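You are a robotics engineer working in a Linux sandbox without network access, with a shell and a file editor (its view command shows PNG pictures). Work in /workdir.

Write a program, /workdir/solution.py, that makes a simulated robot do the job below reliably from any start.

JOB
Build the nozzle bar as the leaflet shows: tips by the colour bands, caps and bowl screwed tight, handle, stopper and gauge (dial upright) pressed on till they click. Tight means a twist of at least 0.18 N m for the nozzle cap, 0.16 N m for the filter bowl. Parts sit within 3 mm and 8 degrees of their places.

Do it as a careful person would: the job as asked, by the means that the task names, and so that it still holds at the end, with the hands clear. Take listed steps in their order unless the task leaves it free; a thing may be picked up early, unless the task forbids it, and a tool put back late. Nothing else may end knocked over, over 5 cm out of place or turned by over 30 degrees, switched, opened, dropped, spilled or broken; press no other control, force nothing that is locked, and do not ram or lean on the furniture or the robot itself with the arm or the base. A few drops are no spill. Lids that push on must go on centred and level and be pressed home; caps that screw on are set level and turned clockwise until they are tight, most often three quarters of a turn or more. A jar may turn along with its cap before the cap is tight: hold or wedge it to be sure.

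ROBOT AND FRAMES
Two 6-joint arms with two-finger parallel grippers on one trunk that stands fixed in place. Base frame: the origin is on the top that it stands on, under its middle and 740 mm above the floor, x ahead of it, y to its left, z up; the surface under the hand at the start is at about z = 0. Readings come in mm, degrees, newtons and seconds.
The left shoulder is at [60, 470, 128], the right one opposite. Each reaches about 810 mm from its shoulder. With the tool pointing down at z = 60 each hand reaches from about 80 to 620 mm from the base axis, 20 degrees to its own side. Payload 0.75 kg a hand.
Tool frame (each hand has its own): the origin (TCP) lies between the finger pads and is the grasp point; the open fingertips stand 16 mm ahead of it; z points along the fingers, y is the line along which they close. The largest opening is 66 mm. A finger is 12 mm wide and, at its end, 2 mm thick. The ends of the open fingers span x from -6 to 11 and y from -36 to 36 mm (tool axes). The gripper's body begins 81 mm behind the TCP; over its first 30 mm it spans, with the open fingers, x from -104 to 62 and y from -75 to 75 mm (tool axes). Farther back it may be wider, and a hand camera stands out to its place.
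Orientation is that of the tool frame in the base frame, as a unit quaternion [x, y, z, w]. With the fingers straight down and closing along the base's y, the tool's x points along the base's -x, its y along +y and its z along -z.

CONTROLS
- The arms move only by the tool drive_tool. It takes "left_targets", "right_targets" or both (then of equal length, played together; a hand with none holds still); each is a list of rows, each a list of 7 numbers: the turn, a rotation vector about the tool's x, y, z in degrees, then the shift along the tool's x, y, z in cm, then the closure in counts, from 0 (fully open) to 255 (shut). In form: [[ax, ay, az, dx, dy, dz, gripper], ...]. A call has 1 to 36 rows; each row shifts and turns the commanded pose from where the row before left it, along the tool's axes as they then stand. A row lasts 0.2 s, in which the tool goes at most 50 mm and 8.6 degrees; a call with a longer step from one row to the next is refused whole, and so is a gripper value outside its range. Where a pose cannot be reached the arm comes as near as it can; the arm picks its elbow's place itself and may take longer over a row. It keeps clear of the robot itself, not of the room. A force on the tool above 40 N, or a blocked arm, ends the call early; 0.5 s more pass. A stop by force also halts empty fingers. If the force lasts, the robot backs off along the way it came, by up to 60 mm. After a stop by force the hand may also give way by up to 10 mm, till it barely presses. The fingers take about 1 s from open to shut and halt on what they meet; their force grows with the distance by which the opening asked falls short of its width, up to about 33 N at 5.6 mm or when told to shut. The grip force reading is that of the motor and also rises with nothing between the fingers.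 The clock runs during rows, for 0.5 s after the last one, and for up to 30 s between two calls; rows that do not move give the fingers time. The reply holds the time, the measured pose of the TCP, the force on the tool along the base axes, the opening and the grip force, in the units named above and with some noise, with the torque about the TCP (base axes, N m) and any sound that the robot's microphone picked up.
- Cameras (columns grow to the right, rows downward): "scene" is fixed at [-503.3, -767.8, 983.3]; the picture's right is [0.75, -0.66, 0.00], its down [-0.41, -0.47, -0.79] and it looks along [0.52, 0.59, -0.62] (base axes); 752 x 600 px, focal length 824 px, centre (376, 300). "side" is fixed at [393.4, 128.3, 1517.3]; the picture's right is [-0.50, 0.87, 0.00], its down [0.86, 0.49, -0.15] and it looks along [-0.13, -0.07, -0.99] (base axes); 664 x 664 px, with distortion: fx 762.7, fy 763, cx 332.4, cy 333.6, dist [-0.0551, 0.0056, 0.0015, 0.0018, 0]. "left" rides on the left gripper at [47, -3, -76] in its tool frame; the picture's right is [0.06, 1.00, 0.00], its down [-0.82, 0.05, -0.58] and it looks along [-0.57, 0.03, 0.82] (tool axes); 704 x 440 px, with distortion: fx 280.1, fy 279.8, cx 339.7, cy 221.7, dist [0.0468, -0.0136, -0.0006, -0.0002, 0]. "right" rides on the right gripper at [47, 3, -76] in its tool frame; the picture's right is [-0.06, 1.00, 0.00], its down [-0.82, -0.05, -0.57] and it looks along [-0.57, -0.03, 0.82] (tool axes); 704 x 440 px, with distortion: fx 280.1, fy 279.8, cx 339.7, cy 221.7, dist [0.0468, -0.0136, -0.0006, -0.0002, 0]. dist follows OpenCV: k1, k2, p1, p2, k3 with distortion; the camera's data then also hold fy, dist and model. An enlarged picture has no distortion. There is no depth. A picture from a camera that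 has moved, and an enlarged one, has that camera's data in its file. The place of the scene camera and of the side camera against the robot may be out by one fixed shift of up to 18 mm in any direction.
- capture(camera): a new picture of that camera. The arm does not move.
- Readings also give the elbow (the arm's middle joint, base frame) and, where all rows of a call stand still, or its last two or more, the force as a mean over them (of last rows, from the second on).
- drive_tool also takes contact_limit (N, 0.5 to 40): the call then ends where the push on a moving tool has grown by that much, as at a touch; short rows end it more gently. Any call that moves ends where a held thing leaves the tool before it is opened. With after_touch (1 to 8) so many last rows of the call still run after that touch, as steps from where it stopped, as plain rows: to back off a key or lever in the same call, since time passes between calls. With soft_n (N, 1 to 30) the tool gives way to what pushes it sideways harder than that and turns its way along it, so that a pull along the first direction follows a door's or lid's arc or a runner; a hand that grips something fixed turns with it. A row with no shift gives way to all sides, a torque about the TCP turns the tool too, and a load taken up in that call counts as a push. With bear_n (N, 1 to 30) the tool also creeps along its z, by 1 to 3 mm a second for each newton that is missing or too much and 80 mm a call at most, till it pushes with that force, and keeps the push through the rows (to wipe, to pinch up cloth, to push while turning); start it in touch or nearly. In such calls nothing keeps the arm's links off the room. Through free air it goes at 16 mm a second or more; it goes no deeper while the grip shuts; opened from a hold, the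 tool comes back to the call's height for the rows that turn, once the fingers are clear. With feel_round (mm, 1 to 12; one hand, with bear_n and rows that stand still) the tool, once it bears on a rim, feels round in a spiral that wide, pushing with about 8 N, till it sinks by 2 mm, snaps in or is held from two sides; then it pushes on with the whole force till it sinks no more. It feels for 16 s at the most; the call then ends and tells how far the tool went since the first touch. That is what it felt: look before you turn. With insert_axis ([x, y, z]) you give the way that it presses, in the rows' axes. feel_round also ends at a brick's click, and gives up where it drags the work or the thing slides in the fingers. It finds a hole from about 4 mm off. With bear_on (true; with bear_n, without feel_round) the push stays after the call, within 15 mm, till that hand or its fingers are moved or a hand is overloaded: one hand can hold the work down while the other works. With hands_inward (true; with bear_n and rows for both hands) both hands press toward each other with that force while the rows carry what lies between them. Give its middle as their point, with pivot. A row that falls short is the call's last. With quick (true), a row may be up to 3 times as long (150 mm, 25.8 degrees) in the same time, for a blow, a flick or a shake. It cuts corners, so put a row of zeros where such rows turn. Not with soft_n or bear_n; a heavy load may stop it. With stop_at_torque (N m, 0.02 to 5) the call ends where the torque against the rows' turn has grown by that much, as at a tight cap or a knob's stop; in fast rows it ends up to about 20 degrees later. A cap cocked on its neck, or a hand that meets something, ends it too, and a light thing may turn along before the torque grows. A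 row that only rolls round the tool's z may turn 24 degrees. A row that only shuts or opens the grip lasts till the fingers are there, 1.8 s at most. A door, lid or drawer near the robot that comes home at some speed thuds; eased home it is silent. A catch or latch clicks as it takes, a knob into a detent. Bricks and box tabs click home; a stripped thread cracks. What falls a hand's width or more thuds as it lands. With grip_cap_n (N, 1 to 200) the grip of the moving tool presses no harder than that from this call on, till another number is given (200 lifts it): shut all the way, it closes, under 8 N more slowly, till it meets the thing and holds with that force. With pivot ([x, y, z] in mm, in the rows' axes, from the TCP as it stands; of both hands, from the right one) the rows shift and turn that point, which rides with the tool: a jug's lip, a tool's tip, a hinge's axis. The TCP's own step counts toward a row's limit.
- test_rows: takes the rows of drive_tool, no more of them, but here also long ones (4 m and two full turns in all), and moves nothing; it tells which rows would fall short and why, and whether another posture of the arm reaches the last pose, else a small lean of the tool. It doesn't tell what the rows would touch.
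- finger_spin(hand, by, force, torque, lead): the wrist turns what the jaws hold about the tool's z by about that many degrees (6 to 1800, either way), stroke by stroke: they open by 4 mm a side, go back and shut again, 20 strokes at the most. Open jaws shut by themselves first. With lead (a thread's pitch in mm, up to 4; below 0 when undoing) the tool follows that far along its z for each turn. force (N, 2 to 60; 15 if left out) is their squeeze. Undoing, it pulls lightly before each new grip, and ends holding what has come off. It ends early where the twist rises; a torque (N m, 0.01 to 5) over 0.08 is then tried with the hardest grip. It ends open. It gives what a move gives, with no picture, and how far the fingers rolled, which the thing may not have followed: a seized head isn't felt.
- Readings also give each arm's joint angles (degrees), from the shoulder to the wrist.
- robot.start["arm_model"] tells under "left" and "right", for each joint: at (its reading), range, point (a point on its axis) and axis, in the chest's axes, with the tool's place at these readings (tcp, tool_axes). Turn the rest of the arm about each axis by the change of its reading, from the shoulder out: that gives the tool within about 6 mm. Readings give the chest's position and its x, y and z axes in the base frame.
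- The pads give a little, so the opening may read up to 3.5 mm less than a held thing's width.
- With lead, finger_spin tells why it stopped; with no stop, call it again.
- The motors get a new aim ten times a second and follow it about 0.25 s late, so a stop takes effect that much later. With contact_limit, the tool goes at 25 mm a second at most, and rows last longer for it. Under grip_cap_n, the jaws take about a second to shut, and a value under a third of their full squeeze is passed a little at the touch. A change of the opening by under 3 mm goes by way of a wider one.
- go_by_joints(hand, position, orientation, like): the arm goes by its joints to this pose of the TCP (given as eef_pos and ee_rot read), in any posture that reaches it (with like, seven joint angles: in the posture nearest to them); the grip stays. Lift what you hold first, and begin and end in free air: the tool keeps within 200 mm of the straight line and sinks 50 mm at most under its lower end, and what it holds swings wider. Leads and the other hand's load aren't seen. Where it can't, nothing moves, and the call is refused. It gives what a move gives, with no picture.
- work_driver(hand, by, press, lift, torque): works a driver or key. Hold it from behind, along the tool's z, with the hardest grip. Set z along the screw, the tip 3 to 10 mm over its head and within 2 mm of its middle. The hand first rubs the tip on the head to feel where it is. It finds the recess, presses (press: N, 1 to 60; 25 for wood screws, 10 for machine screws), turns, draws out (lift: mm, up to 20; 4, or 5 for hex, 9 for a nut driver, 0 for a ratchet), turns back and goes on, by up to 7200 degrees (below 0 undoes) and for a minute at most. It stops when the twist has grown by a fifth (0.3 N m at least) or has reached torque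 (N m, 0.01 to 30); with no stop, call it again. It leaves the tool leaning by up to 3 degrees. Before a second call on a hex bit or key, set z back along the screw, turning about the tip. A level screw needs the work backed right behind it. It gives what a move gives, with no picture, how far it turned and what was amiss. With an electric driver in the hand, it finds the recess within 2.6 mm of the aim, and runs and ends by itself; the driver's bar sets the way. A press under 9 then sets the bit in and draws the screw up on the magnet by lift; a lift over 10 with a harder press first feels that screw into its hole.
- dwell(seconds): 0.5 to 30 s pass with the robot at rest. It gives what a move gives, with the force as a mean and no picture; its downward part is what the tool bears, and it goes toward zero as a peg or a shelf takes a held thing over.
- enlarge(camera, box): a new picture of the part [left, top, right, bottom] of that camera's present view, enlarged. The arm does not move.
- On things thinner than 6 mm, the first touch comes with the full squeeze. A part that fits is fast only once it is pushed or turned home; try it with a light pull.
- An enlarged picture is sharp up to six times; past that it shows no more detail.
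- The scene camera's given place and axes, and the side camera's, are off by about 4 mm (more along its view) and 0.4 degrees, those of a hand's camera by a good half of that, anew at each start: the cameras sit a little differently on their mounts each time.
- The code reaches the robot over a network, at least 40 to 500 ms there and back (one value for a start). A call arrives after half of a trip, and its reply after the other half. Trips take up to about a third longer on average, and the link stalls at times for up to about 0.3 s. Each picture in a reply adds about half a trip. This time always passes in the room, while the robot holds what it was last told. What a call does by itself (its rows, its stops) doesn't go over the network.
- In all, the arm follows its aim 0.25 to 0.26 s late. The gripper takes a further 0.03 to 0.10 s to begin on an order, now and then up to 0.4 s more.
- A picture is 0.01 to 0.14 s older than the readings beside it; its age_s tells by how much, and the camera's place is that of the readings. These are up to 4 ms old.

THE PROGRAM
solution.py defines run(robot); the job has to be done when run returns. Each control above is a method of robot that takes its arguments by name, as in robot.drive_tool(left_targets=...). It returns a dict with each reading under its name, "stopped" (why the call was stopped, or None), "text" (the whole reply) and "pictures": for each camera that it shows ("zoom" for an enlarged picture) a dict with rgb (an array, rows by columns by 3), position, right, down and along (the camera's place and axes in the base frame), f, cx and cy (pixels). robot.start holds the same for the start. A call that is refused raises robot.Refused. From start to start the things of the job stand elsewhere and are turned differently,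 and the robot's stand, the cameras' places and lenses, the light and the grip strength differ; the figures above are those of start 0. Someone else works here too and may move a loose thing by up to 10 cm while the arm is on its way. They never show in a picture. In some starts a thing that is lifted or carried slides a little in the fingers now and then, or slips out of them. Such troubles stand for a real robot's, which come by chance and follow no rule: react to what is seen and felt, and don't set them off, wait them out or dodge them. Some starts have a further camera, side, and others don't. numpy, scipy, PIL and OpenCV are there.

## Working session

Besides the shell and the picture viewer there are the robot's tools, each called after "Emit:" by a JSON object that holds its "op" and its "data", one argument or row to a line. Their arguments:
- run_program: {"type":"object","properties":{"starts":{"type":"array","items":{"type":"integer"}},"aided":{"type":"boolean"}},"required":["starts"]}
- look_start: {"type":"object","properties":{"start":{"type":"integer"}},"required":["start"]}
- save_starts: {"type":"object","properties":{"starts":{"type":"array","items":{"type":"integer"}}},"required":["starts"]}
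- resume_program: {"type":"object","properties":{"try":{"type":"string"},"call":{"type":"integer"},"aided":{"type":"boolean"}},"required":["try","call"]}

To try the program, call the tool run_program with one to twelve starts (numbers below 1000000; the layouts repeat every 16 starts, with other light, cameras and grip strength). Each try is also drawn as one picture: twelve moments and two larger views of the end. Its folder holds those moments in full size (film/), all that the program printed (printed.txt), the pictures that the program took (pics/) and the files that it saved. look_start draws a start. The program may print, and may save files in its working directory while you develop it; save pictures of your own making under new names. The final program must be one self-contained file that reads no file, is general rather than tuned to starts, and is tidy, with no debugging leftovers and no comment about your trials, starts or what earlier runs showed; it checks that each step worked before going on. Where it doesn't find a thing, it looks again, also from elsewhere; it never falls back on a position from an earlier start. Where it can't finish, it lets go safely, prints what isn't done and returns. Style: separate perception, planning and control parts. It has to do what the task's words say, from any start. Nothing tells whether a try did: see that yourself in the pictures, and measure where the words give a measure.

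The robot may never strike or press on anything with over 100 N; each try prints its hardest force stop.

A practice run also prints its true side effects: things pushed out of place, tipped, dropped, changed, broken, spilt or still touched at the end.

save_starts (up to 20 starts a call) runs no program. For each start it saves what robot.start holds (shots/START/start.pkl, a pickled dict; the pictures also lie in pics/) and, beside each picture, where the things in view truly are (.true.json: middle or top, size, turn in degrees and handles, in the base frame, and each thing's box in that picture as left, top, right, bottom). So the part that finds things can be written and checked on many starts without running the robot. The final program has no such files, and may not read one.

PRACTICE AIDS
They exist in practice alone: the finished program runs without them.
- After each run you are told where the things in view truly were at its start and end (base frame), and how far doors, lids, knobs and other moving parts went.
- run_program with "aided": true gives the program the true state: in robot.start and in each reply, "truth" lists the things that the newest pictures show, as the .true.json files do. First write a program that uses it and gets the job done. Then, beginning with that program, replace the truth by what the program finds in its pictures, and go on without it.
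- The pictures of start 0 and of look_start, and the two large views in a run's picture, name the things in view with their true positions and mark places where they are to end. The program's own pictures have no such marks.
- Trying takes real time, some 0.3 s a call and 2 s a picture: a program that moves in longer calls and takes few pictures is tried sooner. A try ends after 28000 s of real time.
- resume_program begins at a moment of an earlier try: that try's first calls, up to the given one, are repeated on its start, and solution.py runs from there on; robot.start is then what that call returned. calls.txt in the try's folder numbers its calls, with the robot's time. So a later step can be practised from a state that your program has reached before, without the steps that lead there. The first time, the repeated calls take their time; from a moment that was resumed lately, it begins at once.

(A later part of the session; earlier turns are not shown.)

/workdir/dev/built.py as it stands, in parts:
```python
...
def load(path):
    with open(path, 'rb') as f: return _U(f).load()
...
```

```bash
cd /workdir; cat src/90_job*; cat src/65_planner*; cat dev/x_log.py dev/x_fine.py dev/build.py
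```

```text
# ======================================================================================
# The job
# ======================================================================================

# How many tries a step has before the later ones go on, and in all; a vain search counts for several.
MOST_TRIES, VAIN_SEARCH = (21, 35), 9


def job_steps(bands):
    """The leaflet's steps in their order."""
    necks = list(enumerate(NECK_YS, 1))
    strainers = [Step(f"strainer {n}", STRAINER, y, (NECK_TOP,), 54, 54) for n, y in necks]
    tips = [Step(f"{band} tip {n}", TIPS[band], y, (86,), 80, 80, covers=under)
            for (n, y), band, under in zip(necks, bands, strainers)]
    caps = [Step(f"nozzle cap {n}", CAP, y, (105, 88.8, NECK_TOP), 74, 68, "screw", under)
            for (n, y), under in zip(necks, tips)]
    screen = Step("filter screen", SCREEN, FILTER_Y, (FILTER_TOP,), 56, 56)
    return [*strainers, *tips, *caps, screen,
            Step("filter bowl", BOWL, FILTER_Y, (114, FILTER_TOP), 63.5, 58, "screw", screen),
            Step("valve handle", HANDLE, STEM_Y, (STEM_TOP - 4,), 67, 65, "press"),
            Step("stopper", STOPPER, STOPPER_Y, (PORT_TOP,), 56, 54.5, "press"),
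            Step("pressure gauge", GAUGE, GAUGE_Y, (PORT_TOP,), 56, 54.5, "press")]


class Job:
    def __init__(self, robot):
        self.crew = Crew(robot)
        self.crew.survey()
        self.world, self.fitter = self.crew.world, Fitter(self.crew)
        self.steps = job_steps(self.world.bands)

    def stock(self, kind):
        return [part for part in self.world.loose if part.kind is kind]

    def all_found(self):
        wanted = [step.kind for step in self.steps if not step.part]
        return all(len(self.stock(kind)) >= wanted.count(kind) for kind in wanted)

    def next_step(self, most_tries):
        """The first step whose part has to come off again, or else the first one that is due."""
        in_the_way = [step for step in self.steps if step.part and not step.is_due]
        due = [step for step in self.steps if step.is_due and not step.done]
        return next((step for step in in_the_way + due if step.tries < most_tries), None)

    def part_for(self, step):
        """Of the parts that would do, the one that leaves the shortest ways for all like steps."""
        self.crew.search(lambda: self.stock(step.kind), step.last_seen, thorough=True)
        parts = self.stock(step.kind)
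        if not parts:
            step.tries += VAIN_SEARCH
            self.world.mirages.clear()
            raise Setback(f"no {step.kind.name} is to be found")
        alike = [other for other in self.steps if other.kind is step.kind and not other.part and other is not step]
        costs = np.array([[way_cost(self.crew.arms, part.middle, carry(self.world.bar, (0, other.y, 0)))
                           + DETOUR_COST * (not stands(part)) for part in parts] for other in (step, *alike)])
        costs[0] -= 1000
        return parts[linear_sum_assignment(costs)[1][0]]

    def advance(self, step):
        fitter = self.fitter
        if not step.is_due:
            fitter.pick(step.part, step)
            fitter.deliver(step, socket=False)
        elif step.part and step.finish == "screw":
            fitter.screw(step)
        elif step.part and step.finish == "press" and step.presses < 2 and is_turned_right(step.part, self.world.bar):
            fitter.press_home(step)
        else:
            fitter.pick(step.part or self.part_for(step), step)
            fitter.deliver(step)

    def recover(self, step):
        """Puts down what is still held, frees the hands, and looks where the trouble was."""
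        fitter, spot = self.fitter, step.last_seen
        for _ in range(2):
            if fitter.has_load:
                with contextlib.suppress(Setback):
                    fitter.deliver(step, socket=False)
        with contextlib.suppress(Setback):
            if fitter.load:
                spot = step.last_seen = fitter.held.middle
                fitter.release()
        for arm in self.crew.arms:
            with contextlib.suppress(Setback):
                if arm.tool[2, 3] < 130:
                    arm.open_to(max(arm.opening + 9, 30))
                    fitter.back_off(arm)
        if spot is not None and not step.part:
            for other in self.exposed_near(spot):
                with contextlib.suppress(Setback):
                    if other.part or other is step and step.last_seen[2] > BAR_TOP:
                        fitter.revisit(other)
            self.world.doubt(spot, 120)
            with contextlib.suppress(Setback):
                self.crew.look_at((*spot[:2], BEAM_FOOT), 150)

    def exposed_near(self, point):
        """The steps near a point whose parts would be neither fast nor covered."""
        return [step for step in self.steps if not (step.finish and step.done)
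                and not any(other.covers is step and other.part for other in self.steps)
                and np.linalg.norm((carry(self.world.bar, (0, step.y, 0)) - point)[:2]) < 45]

    def work(self):
        for most_tries in MOST_TRIES:
            while step := self.next_step(most_tries):
                step.tries += 1
                try:
                    self.advance(step)
                except Setback as setback:
                    print(f"{step.name}: {setback}")
                    self.recover(step)
        for arm in self.crew.arms:
            with contextlib.suppress(Setback):
                self.crew.park(arm)


def run(robot):
    try:
        job = Job(robot)
    except Setback as setback:
        print(f"Nothing is done: {setback}")
        return
    job.crew.search(job.all_found)
    job.work()
    undone = [step.name for step in job.steps if not step.done]
    print("Not done: " + ", ".join(undone) if undone else "The nozzle bar is built.")


# ======================================================================================
# Planning: grasps, places and routes
# ======================================================================================

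PITCHES = np.array([0, 2, 4, 6, 9, 13, 18, 24, 31, 38, 45, 52]) * DEG
TURNS = np.arange(24) * 15 * DEG
DETOUR_COST, CLUTTER_COST = 7.0, 25.0
RUN_UP = 6.0
CARRY_HEIGHTS = (75, 105, 135, 180, 240)

# Styles of gripping: the tool's offset in its own axes, its bank about its x in degrees, and a cost.
PLAIN, DEEP = [((0, 0, 0), 0, 0)], [((0, 0, 4.5), 0, 0)]
CRAMPED = [((x, 0, -3), bank, 2 + abs(bank) / 5) for x in (-4, 4) for bank in (0, -8, 8, -16, 16)]

# Balls (x, y, z, radius) that cover the gripper's body, its camera and the wrist.
BODY_BALLS = np.array([*[(x, y, -97, 19) for x in (-18, 18) for y in (-60, -30, 0, 30, 60)],
                       *[(x, y, -98, 19) for x in (-88, -62, -40, 46) for y in (-14, 14)],
                       (55, 0, -92, 24), (-78, 0, -118, 28), (48, 0, -120, 26),
                       (0, 0, -135, 44), (0, 0, -170, 42), (0, 0, -200, 44)], float)


@functools.lru_cache(maxsize=64)
def empty_hand(opening):
    """Balls in the tool's axes that cover the hand."""
    sections = np.array([(z, *xs, *ys) for z, xs, ys in FINGER_BULK])[::-1]
    levels = [[np.interp(z, sections[:, 0], column) for column in sections.T] for z in np.linspace(8, -64, 8)]
    points = [(x, side * (opening / 2 + y), z) for z, x0, x1, *ys in [(PAD_END, *PAD_XS, 0, 2), *levels]
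              for x in np.linspace(x0, x1, 4) for y in ys for side in (-1, 1)]
    return np.vstack([np.c_[points, np.zeros(len(points))], BODY_BALLS])


def loaded_hand(opening, load):
    """The same with a part in the fingers; its pose is in the tool's axes."""
    return np.vstack([empty_hand(opening), np.pad(carry(load.pose, load.kind.corners), ((0, 0), (0, 1)))])


class Obstacles:
    def __init__(self, scene, clutter=np.zeros((0, 3))):
        self.solids, self.scene, self.clutter = scene, [(solid, inverse(T)) for solid, T in scene], clutter
        self.middles = np.array([carry(T, solid.middle) for solid, T in scene])
        self.reaches = np.array([solid.reach for solid, _ in scene])

    def gap(self, points, radii, enough=30.0):
        """The least gap between balls and these solids or the table."""
        least = min(enough, (points[:, 2] - radii).min())
        near = cdist(self.middles, points) - self.reaches[:, None] - radii < least
        for number in np.flatnonzero(near.any(1)):
            solid, T = self.scene[number]
            least = min(least, (solid.distance(carry(T, points[near[number]])) - radii[near[number]]).min())
        return least

    def hand_gap(self, tool, balls, enough=30.0):
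        return self.gap(carry(tool, balls[:, :3]), balls[:, 3], enough)

    def dips_into_clutter(self, tool):
        middles, radii = carry(tool, BODY_BALLS[:, :3]), BODY_BALLS[:, 3]
        low = middles[:, 2] - radii < Clutter.HEIGHT
        return low.any() and (cdist(middles[low, :2], self.clutter[:, :2]) < radii[low, None] + 20).any()

    def arm_gap(self, arm, angles, balls):
        joints, _, tool = arm.linkage.frames(angles + arm.offsets)
        forearm = carry(arm.base, np.linspace(joints[2], joints[3], 7)[:-1])
        return min(self.hand_gap(arm.base @ tool, balls), self.gap(forearm, np.full(6, 40.0)))


def outward(arm, point):
    return unit((point - carry(arm.base, arm.linkage.shoulder)) * (1, 1, 0))


def near_robot(arms, point):
    """By how much a point lies within the ring round the trunk or a pedestal in which the controller may
    hold a hand back."""
    return max(0, *(ring - np.linalg.norm((point - carry(arm.base, middle))[:2])
                    for arm in arms for middle, ring in ((arm.linkage.shoulder, 190), ((0, 0, 0), 150))))


def within_reach(arm, tool):
    """The pose, leaned about its origin as little as brings it within the arm's reach; or None."""
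    hinge = np.cross(outward(arm, tool[:3, 3]), EZ)
    for lean in sorted(np.arange(-40, 41, 2) * DEG, key=abs):
        leaned = frame(tool[:3, 3], rot(hinge * lean) @ tool[:3, :3])
        if within_range(arm.angles_for(leaned), np.array([0, 0, 3, 0, 0, 0]) * DEG):
            return leaned
    return None


def joint_cost(arm, tool):
    """How awkward a pose is for an arm's joints; infinite if they can't take it with room to spare."""
    angles = arm.angles_for(tool)
    if not within_range(angles, np.array([5, 3, 0, 15, 4, 10]) * DEG) or arm.linkage.meets_robot(angles):
        return np.inf
    stretch = max(0, 53 * DEG - angles[2]) / (17 * DEG)
    return stretch ** 2 + 0.5 * abs(angles[3]) + 0.25 * abs(angles[5] - arm.angles[5])


def crowding(obstacles, tool, balls, ways_out):
    """How cramped a hand is at a pose and on its ways out; infinite if it doesn't fit."""
    if obstacles.hand_gap(tool, balls, 0) < -0.5:
        return np.inf
    gap = min(obstacles.hand_gap(pose, balls, 10) for pose in ways_out)
    return (10 - gap) ** 2 / 14 + CLUTTER_COST * obstacles.dips_into_clutter(tool) if gap > 0 else np.inf


def hand_axes(closing, along):
    return np.c_[np.cross(closing, along), closing, along]


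def lean(hold):
    """The angle between the fingers and the way in which the held part goes on."""
    return angle_between(hold[:3, 2], -EZ)


def between_fingers(hold, kind):
    """A part's pose in the tool's axes once the fingers have centred and squared it."""
    axis = hold[:3, 2]
    by_ends = abs(axis[1]) > 0.7
    pinch = kind.middle if by_ends else kind.pinch * EZ
    R = swing(axis, axis * ((0, 1, 0) if by_ends else (1, 0, 1))) @ hold[:3, :3]
    return frame(carry(hold, pinch) * (1, 0, 1) - R @ pinch, R)


def pinching(part, pinch, R, width, offset):
    """The tool's pose, turned as R and offset in its own axes, with a point of a part between the pads. It is drawn
    back as far as the part's flange and the table ask; also tells how deep the point then lies in the pads."""
    tool = frame(pinch + R @ np.subtract(offset, part.kind.pad), R)
    ends, axis = grid(PAD_XS, (-width / 2 - 4, width / 2 + 4), [PAD_END]), part.pose[:3, 2]
    if width == part.kind.width:
        tool[:3, 3] += axis * max(part.kind.deepest - ((carry(tool, ends) - part.pose[:3, 3]) @ axis).min(), 0)
    tool[2, 3] -= min(carry(tool, ends)[:, 2].min(), 0)
    return tool, PAD_END - (pinch - tool[:3, 3]) @ R[:, 2]


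def way_cost(arms, start, end):
    """A rough cost of taking a part from one point to another: high if no one arm reaches both."""
    spans = [[np.linalg.norm((point - arm.linkage.shoulder)[:2]) for point in (start, end)] for arm in arms]
    return min(DETOUR_COST, *(max(first - 550, 0) / 25 + max(last - 550, 0) / 20 for first, last in spans)
               ) + np.linalg.norm(end - start) / 500


@dataclass
class Grasp:
    """A way to grip a part: its pose in the tool's axes, its width, and the opening to come with."""
    arm: "Arm"
    hold: np.ndarray
    width: float
    opening: float
    cost: float
    score: float = 0.0  # the best with which the held part's outline has been matched

    def tool(self, pose):
        return pose @ inverse(self.hold)


@dataclass
class Placing:
    """A pose to bring a held part to: in its socket, or else on the table."""
    pose: np.ndarray
    in_socket: bool
    cost: float


@dataclass
class Shove:
    """A way to move a part along the table: pushed by a fingertip, or pinched at its edge and dragged."""
    arm: "Arm"
    start: np.ndarray  # the tool's pose
    opening: float
    pinches: bool
    cost: float
    stroke: np.ndarray = None


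def pushes(arm, corners, way):
    """Poses from which the lower one of the fingers pushes the part with these corners along a way."""
    middle = corners.mean(0)
    contact = (middle + (((corners - middle) @ way).min() - RUN_UP) * way) * (1, 1, 0) + 3 * EZ
    postures = [*itertools.product([0], (0, 15, 35), (-10, 0, 10)),
                *itertools.product([FULL_OPENING], (50, 55, 60), [0])]
    for (opening, pitch, bank), up in itertools.product(postures, (-1, 1)):
        R = rot(way * bank * DEG) @ rot(np.cross(way, EZ) * pitch * DEG) @ hand_axes(up * way, -EZ)
        yield Shove(arm, frame(contact - R @ (3, -up * opening / 2, PAD_END), R), opening, False, pitch * DEG)


def drags(arm, corners, way):
    """Poses in which the pads catch the edge of the part with these corners that faces along a way."""
    for pitch, side, offset in itertools.product(PITCHES[5:], (-1, 1), np.arange(4, 30, 3)):
        R = hand_axes(side * np.cross(EZ, way), -way * np.sin(pitch) - EZ * np.cos(pitch))
        start = frame((corners.mean(0) + offset * way) * (1, 1, 0) - R @ (2, 0, PAD_END), R)
        start[2, 3] += 1.5 - carry(start, grid(PAD_XS, [0], [PAD_END]))[:, 2].min()
        x, y, z = carry(inverse(start), corners).T
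        bite = np.min([x - PAD_XS[0], PAD_XS[1] - x, PAD_END - z], 0).max()
        if bite > 2.5 and np.abs(y).max() < FULL_OPENING / 2 - 2:
            yield Shove(arm, start, min(round(2 * np.abs(y).max()) + 12, FULL_OPENING), True, offset / 2 - bite)


def closing_lines(arm, part):
< truncated lines 327-571 >
...  for arm, turn, farther in itertools.product(arms or self.arms, TURNS[::2], (0, 45)):
            across = [rot(EZ * side * DEG) @ self.world.bar[:3, 0] for side in (-30, 0, 30, 150, 180, 210)]
            ways, slants = (across, (40, 52)) if low else ([outward(arm, point)], (0, 15, 30, 45))
            for way, slant in itertools.product(ways, slants):
                R = rot(np.cross(way, EZ) * slant * DEG) @ rot(EZ * turn) @ np.diag([-1, 1, -1])
                tool = frame(point - R @ (20 - 0.25 * (distance + farther), 0, distance + farther), R)
                sight = point - carry(tool, arm.mount[:3, 3])
                cost = farther / 10 + joint_cost(arm, tool) + self.mistrust(arm, tool)
                cost += 12 * abs(sight[2] / (sight @ self.world.bar[:3, 0])) if low else slant / 15
                cost += 0 if away_from is None else 6 * unit(sight) @ away_from
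                if cost < best[0] and obstacles.hand_gap(tool, balls) > 24:
                    hidden = np.linalg.norm(sight) - cast(scene, point - sight, unit(sight)[None])[0][0]
                    best = min(best, (cost + 12 * (hidden > 30), arm, tool), key=lambda option: option[0])
        return best[1:]

    def route(self, arm, goal, load=None):
        """A path to a pose: up, over and down, no higher than it needs to be; or None."""
        obstacles, opening = self.obstacles(), round(arm.opening)
        balls = loaded_hand(opening, load) if load else empty_hand(opening)
        ends = (arm.tool, goal)
        bottoms = [(carry(T, balls[:, :3])[:, 2] - balls[:, 3]).min() for T in ends]
        wanted = min(obstacles.hand_gap(T, balls, 14) for T in ends) - 3
        best = (-np.inf, None)
        for height, tucked in itertools.product(CARRY_HEIGHTS, (False, True)):
            up, over = (within_reach(arm, lifted(T, max(height - bottom, 0))) for T, bottom in zip(ends, bottoms))
            if up is None or over is None:
                continue
            corners = [arm.angles_for(up), arm.angles_for(over)]
            if tucked:
                middle = arm.pose((corners[0] + corners[1]) / 2)
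                span = np.linalg.norm((middle[:3, 3] - carry(arm.base, arm.linkage.shoulder))[:2])
                middle = within_reach(arm, frame(outward(arm, middle[:3, 3]) * (330 - span)) @ middle)
                if middle is None:
                    continue
                corners.insert(1, arm.angles_for(middle))
            sweep = [angles for a, b in zip(corners, corners[1:])
                     for angles in np.linspace(a, b, int(np.abs(b - a).max() / (3 * DEG)) + 2)[1:]]
            climb, descent = arm.line(up), arm.line(goal, over)
            lowest = min((carry(arm.pose(angles), balls[:, :3])[:, 2] - balls[:, 3]).min() for angles in sweep)
            short = np.linalg.norm(change(up, over) * (1, 1, 1, 60, 60, 60)) < 30
            spare = min(min(obstacles.arm_gap(arm, angles, balls) for angles in sweep) - (wanted if short else 16),
                        min(obstacles.arm_gap(arm, angles, balls) for angles in (climb + descent)[::2]) - wanted,
                        lowest - 65)
            if spare > best[0]:
                best = (spare, climb + sweep + descent)
            if spare >= 0:
                break
        return best[1] if best[0] > -10 else None
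import pickle, sys, time, json, io, os, inspect as _inspect
np.set_printoptions(precision=1, suppress=True, linewidth=190)
DEV = type('D', (), dict(spy=None, base=0, n=0, depth=0, job=None, images=True))
def log(*a): print('[%d %.0f]' % (DEV.base + DEV.spy.calls, DEV.spy.clock) + ' ' * DEV.depth, *a) if DEV.spy else print(*a)
def show(T): return '%s t%.1f y%.1f' % (T[:3, 3], tilt(T) / DEG, heading(T[:3, 0]) / DEG)
def overlay(view, res, scale=1, im=None):
    if im is None:
        im = np.clip(view.rgb, 0, 255).astype(np.uint8); im = cv2.resize(im, None, fx=scale, fy=scale, interpolation=cv2.INTER_CUBIC)
    line = res.outline
    if line:
        px = view.pixels(carry(res.pose, line.points)); s = line.support(line.gaps(res.pose), 1.3)
        for p, w in zip(px, s): cv2.circle(im, tuple((((p + .5) * scale - .5) * 16).astype(int)), 12, (255, 0, 255) if w < .3 else (0, 255, 255), -1, cv2.LINE_AA, 4)
    return im
def _shared():
    d = {'K' + k.name: k for k in KINDS}
    for n, s in (('RACK', RACK), ('ROBOT', ROBOT), ('LEAF', LEAFLET), *[('S' + k.name, k.solids) for k in KINDS]):
        d.update({n + str(i): x for i, x in enumerate(s)})
    return d
class _P(pickle.Pickler):
    def persistent_id(s, o):
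        if isinstance(o, (Kind, Lathe, Block)): return s.ids.get(id(o))
        if type(o).__name__ == 'Spy' or type(o).__name__ == 'FakeRobot': return 'robot'
        if isinstance(o, np.ndarray) and o.ndim == 3 and o.size > 200000:
            k = 1 if o.dtype == np.uint8 else 1.2
            return ('im', k, cv2.imencode('.png', np.clip(o / k + (k > 1) * .5, 0, 255).astype(np.uint8))[1].tobytes())
        if isinstance(o, type) and o.__name__ in globals() and globals()[o.__name__] is o and o.__module__ == __name__: return 'class:' + o.__name__
class _U(pickle.Unpickler):
    def persistent_load(s, p):
        if isinstance(p, tuple):
            im = cv2.imdecode(np.frombuffer(p[2], np.uint8), -1); return im if p[1] == 1 else im.astype(np.float32) * np.float32(p[1])
        if p == 'robot': return DEV.spy
        if p.startswith('class:'): return globals()[p[6:]]
        return _shared().get(p) or box((0, 1), (0, 1), (-9, -8), 'grey')
def dump(o, path):
    with open(path, 'wb') as f: p = _P(f); p.ids = {id(v): k for k, v in _shared().items()}; p.dump(o)
def load(path):
    with open(path, 'rb') as f: return _U(f).load()
def _tag(): return '%04d' % (DEV.base + DEV.spy.calls)
def _brief(x):
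    if isinstance(x, Part): return '%s@%s' % (x.kind.name, show(x.pose))
    if isinstance(x, Step): return x.name
    if isinstance(x, Arm): return x.hand
    if isinstance(x, Grasp): return 'G(%s lean%.0f w%.0f o%.0f c%.1f)' % (x.arm.hand, lean(x.hold) / DEG, x.width, x.opening, x.cost)
    if isinstance(x, Shove): return 'S(%s o%.0f %s %s c%.1f)' % (x.arm.hand + ' pinch' * x.pinches, x.opening, show(x.start), x.stroke, x.cost)
    if isinstance(x, Placing): return 'P(%s %s c%.1f)' % (x.in_socket, show(x.pose), x.cost)
    if isinstance(x, np.ndarray) and x.shape == (4, 4): return show(x)
    if isinstance(x, (tuple, list)) and len(x) < 5: return '(' + ', '.join(map(_brief, x)) + ')'
    if isinstance(x, (float, np.floating)): return '%.2f' % x
    if isinstance(x, (np.ndarray, int, str, bool, np.bool_)) or x is None: return str(x)
    return type(x).__name__
def traced(cls, *names, after=None):
    for name in names:
        if not hasattr(cls, name): continue
        def wrap_(f=getattr(cls, name), name=name):
            def g(s, *a, **k):
                if not after: log(name, *map(_brief, a))
                DEV.depth += 1; c = time.process_time()
                try: r = f(s, *a, **k)
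                finally: DEV.depth -= 1
                c = time.process_time() - c
                if after: log(name, *after(s, a, r), '(%.1fs)' % c if c > 1 else '')
                elif r is not None: log(' =>', name, _brief(r))
                return r
            return g
        setattr(cls, name, wrap_())
_fit = fit
def fit(view, solids, guess, covariance, others=(), **k):
    r = _fit(view, solids, guess, covariance, others, **k)
    names = [f.f_code.co_name for f in _frames()]
    names = [n for n in names if n not in ('<genexpr>', '<listcomp>', 'g', 'refit', 'fit_bar', '<lambda>', 'fit_from')]
    if DEV.spy and names[0] != 'recognise' and names[1] != 'follow_rack':
        DEV.n += 1; name = '%s_%03d_%s' % (_tag(), DEV.n % 1000, names[0])
        log('fit', name[5:], 'score %.2f n %d' % (r.score, r.count), 'chg', change(guess, r.pose) / np.r_[1, 1, 1, DEG, DEG, DEG])
        im = overlay(view, r); cv2.putText(im, '%s %.2f' % (name, r.score), (4, 16), 0, .5, (255, 0, 0), 1, cv2.LINE_AA)
        cv2.imwrite('o%s.jpg' % name, im[:, :, ::-1], [1, 85])
        dump((view, solids, guess, covariance, list(others), k), 'f%s.pkl' % name)
    return r
def _frames():
    f = sys._getframe(2)
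    while f: yield f; f = f.f_back
def draw_parts(view, parts):
    im = np.clip(view.rgb, 0, 255).astype(np.uint8)
    for p in parts:
        if view.holds(view.pixels(p.middle)) and view.local(p.middle)[2] > 20:
            px = view.pixels(carry(p.pose, p.kind.corners)); cv2.polylines(im, [(cv2.convexHull(px.astype(np.float32)) * 16).astype(np.int32)], True, (255, 0, 255), 1, cv2.LINE_AA, 4)
            cv2.putText(im, '%s %.0f' % (p.kind.name.replace('nozzle ', '').replace('filter ', '')[:8], tilt(p.pose) / DEG), tuple(int(v) for v in px.max(0)), 0, .35, (0, 0, 0), 1, cv2.LINE_AA)
    return im
_take = World.take_stock
def take_stock(s, view, *a):
    if not DEV.spy: return _take(s, view, *a)
    DEV.n += 1; name = '%s_%03d_stock' % (_tag(), DEV.n % 1000); dump((s, view), 'f%s.pkl' % name); old = list(s.loose); c = time.process_time()
    _take(s, view, *a)
    new = [p for p in s.loose if p not in old]; lost = [p for p in old if p not in s.loose and not any(np.linalg.norm(p.middle - q.middle) < 12 and q.kind is p.kind for q in new)]
    fresh = [q for q in new if not any(np.linalg.norm(p.middle - q.middle) < 12 and q.kind is p.kind for p in old)]
    log('stock', name[5:8], '%.1fs' % (time.process_time() - c), len(s.loose), 'new', [_brief(p) for p in fresh], 'lost', [_brief(p) for p in lost])
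    im = draw_parts(view, s.loose); cv2.putText(im, name, (4, 16), 0, .5, (255, 0, 0), 1, cv2.LINE_AA); cv2.imwrite('o%s.jpg' % name, im[:, :, ::-1], [1, 85])
World.take_stock = take_stock
_examine = Crew.examine
_close_up = Arm.close_up
def close_up(s, *a, **k):
    DEV.view = _close_up(s, *a, **k); return DEV.view
Arm.close_up = close_up
def examine(s, arm, part, *a):
    r = _examine(s, arm, part, *a)
    DEV.n += 1; name = '%s_%03d_examine' % (_tag(), DEV.n % 1000); dump((s.world, DEV.view, part, r), 'f%s.pkl' % name)
    im = draw_parts(DEV.view, [r] if r else []); cv2.putText(im, name, (4, 16), 0, .5, (255, 0, 0), 1, cv2.LINE_AA); cv2.imwrite('o%s.jpg' % name, im[:, :, ::-1], [1, 85])
    log('examine', name[5:8], _brief(r), 'moved', r and r.middle - part.middle, r and r.dial_read or '')
    return r
Crew.examine = examine
def _state(s, a, r): return 'F', s.read('contact_force'), 'z %.1f open %.1f' % (s.tool[2, 3], s.opening), 'LATCHED'*s.latched, s.reply.get('stopped') or '', '' if r is None else _brief(r)
traced(Crew, 'survey', 'first_sight', 'look_at', 'move')
traced(Fitter, 'approach', 'close_in', 'pick', 'set_down', 'insert', 'press', 'inspect', 'screw', 'press_home', 'release', 'shove')
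traced(Planner, 'choose_grasp', 'choose_placing', 'shove', after=lambda s, a, r: [_brief(r)])
traced(Arm, 'grip', 'shift', 'feel_in', 'spin', after=_state)
traced(Arm, 'settle', after=lambda s, a, r: ['miss', s.miss(a[0], a[1] if len(a) > 1 else (0, 0, 0)), 'F', s.read('contact_force')])
traced(Arm, 'calibrate', after=lambda s, a, r: [s.hand, 'base', show(s.base), 'off', s.offsets / DEG])
traced(Arm, 'find_mount', after=lambda s, a, r: [s.hand, s.mount[:3, 3]])
traced(Job, 'recover')
_advance = Job.advance
def advance(s, step):
    dump(s, 'ck%s.pkl' % _tag()); log('==== ADVANCE', step.name, 'try', step.tries)
    if DEV.stop and DEV.stop(s, step): raise SystemExit
    _advance(s, step)
DEV.stop = DEV.patch = None
Job.advance = advance
_run = run
def run(robot):
    DEV.spy = robot
    try:
        if robot.start.get('time_s', 0) > 0.5:
            jobs = [(p, load(p)) for p in open('/workdir/dev/resume.txt').read().split()]
            path, job = min(jobs, key=lambda e: sum(np.abs(np.subtract(a.reply[a.hand + '_eef_pos'], robot.start[a.hand + '_eef_pos'])).sum() for a in e[1].crew.arms)); DEV.base = int(path[-8:-4]); del jobs
            if DEV.patch: DEV.patch(job)
            for arm in job.crew.arms: arm.note(robot.start)
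            job.work()
            print('undone', [s.name for s in job.steps if not s.done])
        else: _run(robot)
    except SystemExit: pass
    lines = [l.strip() for l in open('log.txt') if not l.startswith(('[', ' '))]
    return ' | '.join(lines)[-900:]
traced(Fitter, 'revisit')
traced(Fitter, 'reach_down', after=lambda s, a, r: [r, 'miss', a[0].miss(a[1], a[2]), 'F', a[0].read('contact_force')])
traced(Fitter, 'see_load', after=lambda s, a, r: ['hold', show(s.grasp.hold)])
traced(Turner, 'undo')
def _turned(s, a, r): return 'wound %.0f' % (s.wound / DEG), 'twist %.2f' % s.arm.twist, 'F', s.arm.read('contact_force'), s.arm.tool[:3, 3], 'open %.1f' % s.arm.opening, (s.arm.reply['stopped'] or '')[:40]
_turn = Turner.turn
def turn(s, angle, **k):
    _turn(s, angle, **k)
    if abs(angle) > 5 * DEG: log('turn %.0f' % (angle / DEG), *_turned(s, 0, 0))
    else: DEV.tw.append(round(float(s.arm.twist), 2))
Turner.turn = turn; DEV.tw = []
def _tw(s, a, r):
    tw, DEV.tw = DEV.tw, []; return r, 'drag %.2f' % np.median(s.drags), tw, *_turned(s, a, r)
traced(Turner, 'tighten', after=_tw)
_follow0 = Arm.follow
def follow(s, path, stride=35.0, **k):
    r = _follow0(s, path, stride, **k)
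    m, F = s.miss(s.pose(path[-1]), (0, 0, 0)), s.read('contact_force')
    if np.linalg.norm(m) > 7 or np.linalg.norm(F) > 14: log('BEHIND', [f.f_code.co_name for f in _frames() if f.f_code.co_name not in ('g', 'follow')][:2], m, 'F', F, r or '')
    return r
Arm.follow = follow
_follow = Arm.follow
def follow(s, path, stride=35.0, **k):
    names = [f.f_code.co_name for f in _frames()]
    if 'insert' not in names or 'carry_to' in names: return _follow(s, path, stride, **k)
    a0, t0, g = s.angles.copy(), s.trail.copy(), DEV.fitter.grasp
    p = lambda a: carry(s.pose(a), g.hold[:3, 3])
    r = _follow(s, path, stride, **k)
    with np.printoptions(precision=2):
        log('FOLLOW', sys._getframe(1).f_code.co_name, 'want', (path[-1] - a0) / DEG, 'got', (s.angles - a0) / DEG, 'trail', t0 / DEG, 'asked', np.round(p(path[-1]) - p(a0), 1), 'err', np.round(p(s.angles) - p(path[-1]), 1), 'foot', np.round(carry(inverse(DEV.bar), p(s.angles)) - (0, DEV.y, 0), 1), 'F', s.read('contact_force'))
    return r
Arm.follow = follow
_sight = Fitter.sight_socket
def sight_socket(s, step):
    DEV.fitter, DEV.y = s, step.y
    DEV.bar = _sight(s, step); T = inverse(DEV.bar) @ s.held.pose
    log('SIGHT foot', T[:3, 3] - (0, step.y, 0), 'axis', T[:2, 2] / DEG)
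    return DEV.bar
Fitter.sight_socket = sight_socket
import glob,sys
def source():
    return ''.join(open(f).read() for f in sorted(glob.glob('/workdir/src/*.py')))
SHIM='''import sys
sys.path.insert(0, "/workdir/dev")
import built, spy


def run(robot):
    spy.run(built, robot)
'''
if __name__=='__main__':
    s=source()
    for extra in sys.argv[1:]: s+='\n\n'+open(extra).read()
    compile(s,'solution.py','exec')
    if sys.argv[1:]: open('/workdir/dev/built.py','w').write(s); s=SHIM
    open('/workdir/solution.py','w').write(s)
```

```bash
cd /workdir/runs/040_start316; ls pics | wc -l; ls pics | sed -n 1,6p; python3 - <<'EOF'
import json,glob,os
fs=sorted(glob.glob('pics/*.json'))
print(json.load(open(fs[-1])))
for f in fs:
    d=json.load(open(f))
    n=os.path.basename(f)
    k=int(n.split('_')[0])
    print(n, [round(v) for v in d['position']], [round(v,2) for v in d['along']], d.get('time_s'), d.get('of') or d.get('camera') or '') if 0 else None
EOF
grep -n -E "capture|enlarge|test_rows" calls.txt | awk '{print $1,$2,$4}' | sed -n 1,400p | tr '\n' ';' | cut -c1-200; ls film
```

```text
532
000_left.json
000_left.png
000_right.json
000_right.png
000_scene.json
000_scene.png
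{'position': [404.6, -105.4, 166.1], 'right': [-0.9732, 0.2296, 0.0153], 'down': [0.1956, 0.7908, 0.5801], 'along': [0.1211, 0.5675, -0.8145], 'f': 567.0, 'cx': 393.8, 'cy': 295.4, 'age_s': 0.029}
3:3 4.5 enlarge;7:7 12.1 enlarge;9:9 14.1 capture;10:10 14.6 capture;12:12 18.7 capture;15:15 25.5 capture;18:18 33.8 capture;20:20 41.1 capture;23:23 50.5 capture;25:25 57.9 capture;28:28 72.8 captur
00_0s.png
01_58s.png
02_125s.png
03_199s.png
04_312s.png
05_479s.png
06_767s.png
07_947s.png
08_1166s.png
09_1433s.png
10_1765s.png
11_2135s.png
```

```bash
cd /workdir/runs/040_start316; python3 - <<'EOF'
import json,glob,os
calls=[l.split() for l in open('calls.txt')]
shots=[c for c in calls if len(c)>3 and c[3] in('capture','enlarge')]
fs=sorted(glob.glob('pics/*.json'))
fs=[f for f in fs if not os.path.basename(f).startswith('000')]
print(len(shots),len(fs))
for c,f in zip(shots,fs):
    d=json.load(open(f))
    if 900<float(c[1])<1800:
        print(c[0],c[1],c[3][:3],os.path.basename(f), [round(v) for v in d['position']], [round(v,2) for v in d['along']])
EOF
```

```text
262 262
540 959.5 enl 272_left.json [254, 162, 168] [0.57, -0.02, -0.82]
544 970.7 cap 273_zoom.json [254, 160, 168] [0.56, -0.02, -0.83]
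545 971.6 enl 276_zoom.json [256, 163, 142] [0.56, -0.01, -0.83]
547 975.1 enl 282_zoom.json [255, 158, 154] [0.55, 0.01, -0.84]
551 982.0 enl 284_zoom.json [380, 79, 209] [0.56, 0.03, -0.83]
553 986.9 enl 286_zoom.json [378, 82, 194] [0.56, 0.03, -0.83]
560 995.3 enl 288_zoom.json [379, 82, 185] [0.55, 0.04, -0.83]
567 1003.5 enl 291_zoom.json [380, 81, 222] [0.55, 0.04, -0.83]
573 1011.6 enl 294_left.json [162, -2, 140] [0.57, -0.45, -0.68]
582 1024.1 enl 295_zoom.json [162, -2, 140] [0.57, -0.45, -0.68]
586 1028.8 enl 299_zoom.json [167, -5, 116] [0.56, -0.46, -0.69]
591 1035.7 enl 304_zoom.json [170, -9, 128] [0.56, -0.45, -0.69]
592 1036.4 cap 306_zoom.json [364, 34, 196] [0.69, -0.23, -0.69]
594 1038.4 enl 314_zoom.json [362, 33, 180] [0.71, -0.22, -0.67]
595 1039.1 cap 317_zoom.json [361, 33, 179] [0.71, -0.22, -0.67]
598 1043.9 enl 323_zoom.json [362, 33, 179] [0.71, -0.22, -0.67]
599 1044.7 cap 327_zoom.json [362, 32, 169] [0.71, -0.22, -0.66]
607 1054.6 enl 330_zoom.json [353, 36, 202] [0.71, -0.22, -0.67]
608 1055.3 cap 335_right.json [170, -172, 151] [0.4, 0.4, -0.83]
611 1059.6 enl 336_zoom.json [170, -173, 151] [0.4, 0.4, -0.83]
614 1069.5 cap 339_zoom.json [173, -170, 129] [0.4, 0.41, -0.82]
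616 1072.1 enl 343_zoom.json [172, -169, 142] [0.39, 0.41, -0.83]
626 1092.1 cap 345_zoom.json [379, -62, 206] [0.56, -0.01, -0.83]
628 1095.4 enl 351_zoom.json [375, -62, 194] [0.58, -0.03, -0.81]
687 1213.5 enl 354_zoom.json [376, -59, 184] [0.57, -0.03, -0.82]
691 1220.2 cap 357_zoom.json [376, -58, 219] [0.57, -0.03, -0.82]
692 1221.3 enl 361_left.json [212, 387, 147] [0.5, -0.22, -0.84]
694 1224.9 enl 362_zoom.json [212, 387, 147] [0.5, -0.22, -0.84]
698 1231.6 enl 364_zoom.json [215, 384, 124] [0.51, -0.22, -0.83]
701 1236.2 enl 370_zoom.json [213, 384, 136] [0.5, -0.21, -0.84]
708 1244.2 enl 372_zoom.json [378, 144, 214] [0.54, 0.1, -0.83]
715 1252.2 enl 374_zoom.json [378, 146, 206] [0.55, 0.09, -0.83]
722 1259.8 enl 382_zoom.json [380, 146, 196] [0.54, 0.1, -0.84]
731 1270.3 enl 386_zoom.json [378, 146, 188] [0.54, 0.09, -0.84]
738 1278.0 enl 388_zoom.json [378, 146, 179] [0.52, 0.1, -0.85]
745 1285.1 enl 390_zoom.json [380, 145, 178] [0.53, 0.09, -0.84]
752 1292.2 enl 400_zoom.json [379, 145, 179] [0.54, 0.1, -0.84]
761 1302.1 enl 410_zoom.json [377, 147, 169] [0.55, 0.09, -0.83]
768 1309.8 enl 414_zoom.json [377, 146, 204] [0.55, 0.09, -0.83]
775 1317.0 enl 417_left.json [377, 146, 215] [0.55, 0.09, -0.83]
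782 1324.7 enl 419_zoom.json [377, 146, 192] [0.56, 0.08, -0.83]
796 1345.1 cap 458_zoom.json [398, 115, 193] [0.3, 0.49, -0.82]
797 1345.6 enl 460_left.json [140, 198, 149] [0.5, 0.3, -0.82]
813 1375.5 cap 461_zoom.json [140, 198, 149] [0.5, 0.3, -0.82]
817 1382.2 cap 463_zoom.json [141, 198, 120] [0.49, 0.31, -0.82]
818 1383.0 enl 470_zoom.json [141, 201, 134] [0.48, 0.31, -0.82]
820 1387.0 enl 472_zoom.json [378, 81, 217] [0.53, 0.04, -0.85]
827 1397.6 enl 476_zoom.json [377, 81, 205] [0.55, 0.03, -0.84]
830 1404.5 enl 479_zoom.json [376, 81, 210] [0.56, 0.02, -0.83]
831 1405.2 cap 486_zoom.json [377, 81, 205] [0.56, 0.03, -0.83]
835 1410.1 enl 490_zoom.json [378, 80, 195] [0.55, 0.04, -0.84]
836 1410.8 cap 493_zoom.json [378, 79, 191] [0.54, 0.05, -0.84]
838 1413.5 enl 503_zoom.json [378, 80, 194] [0.54, 0.05, -0.84]
839 1414.2 cap 507_zoom.json [379, 78, 177] [0.53, 0.07, -0.85]
846 1422.7 enl 514_zoom.json [377, 81, 179] [0.56, 0.03, -0.83]
847 1423.4 cap 523_zoom.json [376, 82, 181] [0.55, 0.04, -0.83]
850 1426.6 enl 528_zoom.json [376, 82, 179] [0.55, 0.04, -0.83]
851 1427.3 cap 533_zoom.json [378, 81, 177] [0.56, 0.03, -0.83]
854 1432.5 enl 541_zoom.json [378, 80, 170] [0.55, 0.04, -0.84]
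855 1433.3 cap 544_zoom.json [378, 80, 204] [0.54, 0.05, -0.84]
859 1437.8 enl 547_left.json [378, 81, 215] [0.56, 0.03, -0.83]
860 1438.5 cap 549_zoom.json [377, 81, 193] [0.56, 0.03, -0.83]
862 1441.4 enl 592_zoom.json [389, 50, 189] [0.4, 0.42, -0.81]
863 1442.1 cap 596_right.json [73, -292, 131] [0.13, 0.72, -0.68]
871 1453.1 enl 597_zoom.json [73, -292, 131] [0.13, 0.72, -0.68]
872 1453.9 cap 599_zoom.json [70, -283, 109] [0.14, 0.73, -0.67]
880 1463.5 enl 603_zoom.json [72, -280, 123] [0.13, 0.73, -0.67]
881 1464.3 cap 605_zoom.json [379, -40, 200] [0.47, 0.56, -0.68]
884 1468.5 enl 612_zoom.json [377, -43, 194] [0.48, 0.56, -0.67]
888 1473.1 cap 620_zoom.json [378, -42, 193] [0.5, 0.56, -0.66]
890 1475.7 enl 626_zoom.json [379, -40, 182] [0.49, 0.55, -0.68]
931 1533.2 enl 635_zoom.json [380, -41, 178] [0.49, 0.54, -0.68]
944 1562.3 cap 639_zoom.json [377, -42, 174] [0.5, 0.56, -0.66]
946 1565.9 enl 644_zoom.json [377, -43, 166] [0.49, 0.55, -0.67]
994 1666.0 enl 645_right.json [377, -43, 166] [0.49, 0.55, -0.67]
998 1677.8 cap 647_zoom.json [378, -41, 165] [0.49, 0.56, -0.67]
999 1679.2 enl 648_right.json [378, -41, 165] [0.49, 0.56, -0.67]
1002 1684.2 enl 651_zoom.json [378, -42, 167] [0.49, 0.56, -0.67]
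1007 1692.2 enl 652_right.json [378, -42, 167] [0.49, 0.56, -0.67]
1009 1695.7 enl 661_zoom.json [379, -41, 158] [0.49, 0.55, -0.68]
1016 1704.2 enl 662_right.json [379, -41, 158] [0.49, 0.55, -0.68]
1018 1706.3 enl 665_zoom.json [374, -46, 197] [0.49, 0.55, -0.67]
1021 1711.1 enl 668_left.json [387, 56, 199] [0.44, -0.48, -0.76]
1024 1716.2 enl 670_zoom.json [387, 54, 183] [0.42, -0.48, -0.77]
1027 1721.6 cap 680_left.json [457, 6, 221] [-0.48, 0.11, -0.87]
1028 1722.8 enl 682_zoom.json [462, 4, 192] [-0.5, 0.13, -0.86]
1030 1727.1 enl 743_zoom.json [410, 59, 161] [0.14, -0.53, -0.83]
1039 1740.3 enl 747_right.json [207, -288, 146] [0.51, 0.24, -0.83]
1041 1743.4 enl 748_zoom.json [207, -288, 146] [0.51, 0.24, -0.83]
1043 1745.7 enl 750_zoom.json [206, -285, 121] [0.51, 0.26, -0.82]
1051 1756.0 enl 755_zoom.json [206, -286, 136] [0.51, 0.25, -0.82]
1056 1762.6 enl 758_zoom.json [353, -91, 221] [0.55, 0.03, -0.83]
1059 1767.7 enl 765_zoom.json [353, -90, 222] [0.55, 0.03, -0.83]
1066 1776.1 enl 772_zoom.json [354, -90, 222] [0.55, 0.03, -0.83]
1073 1784.4 enl 779_zoom.json [354, -89, 222] [0.56, 0.04, -0.83]
1080 1792.7 enl 788_zoom.json [350, -90, 235] [0.57, 0.06, -0.82]
```

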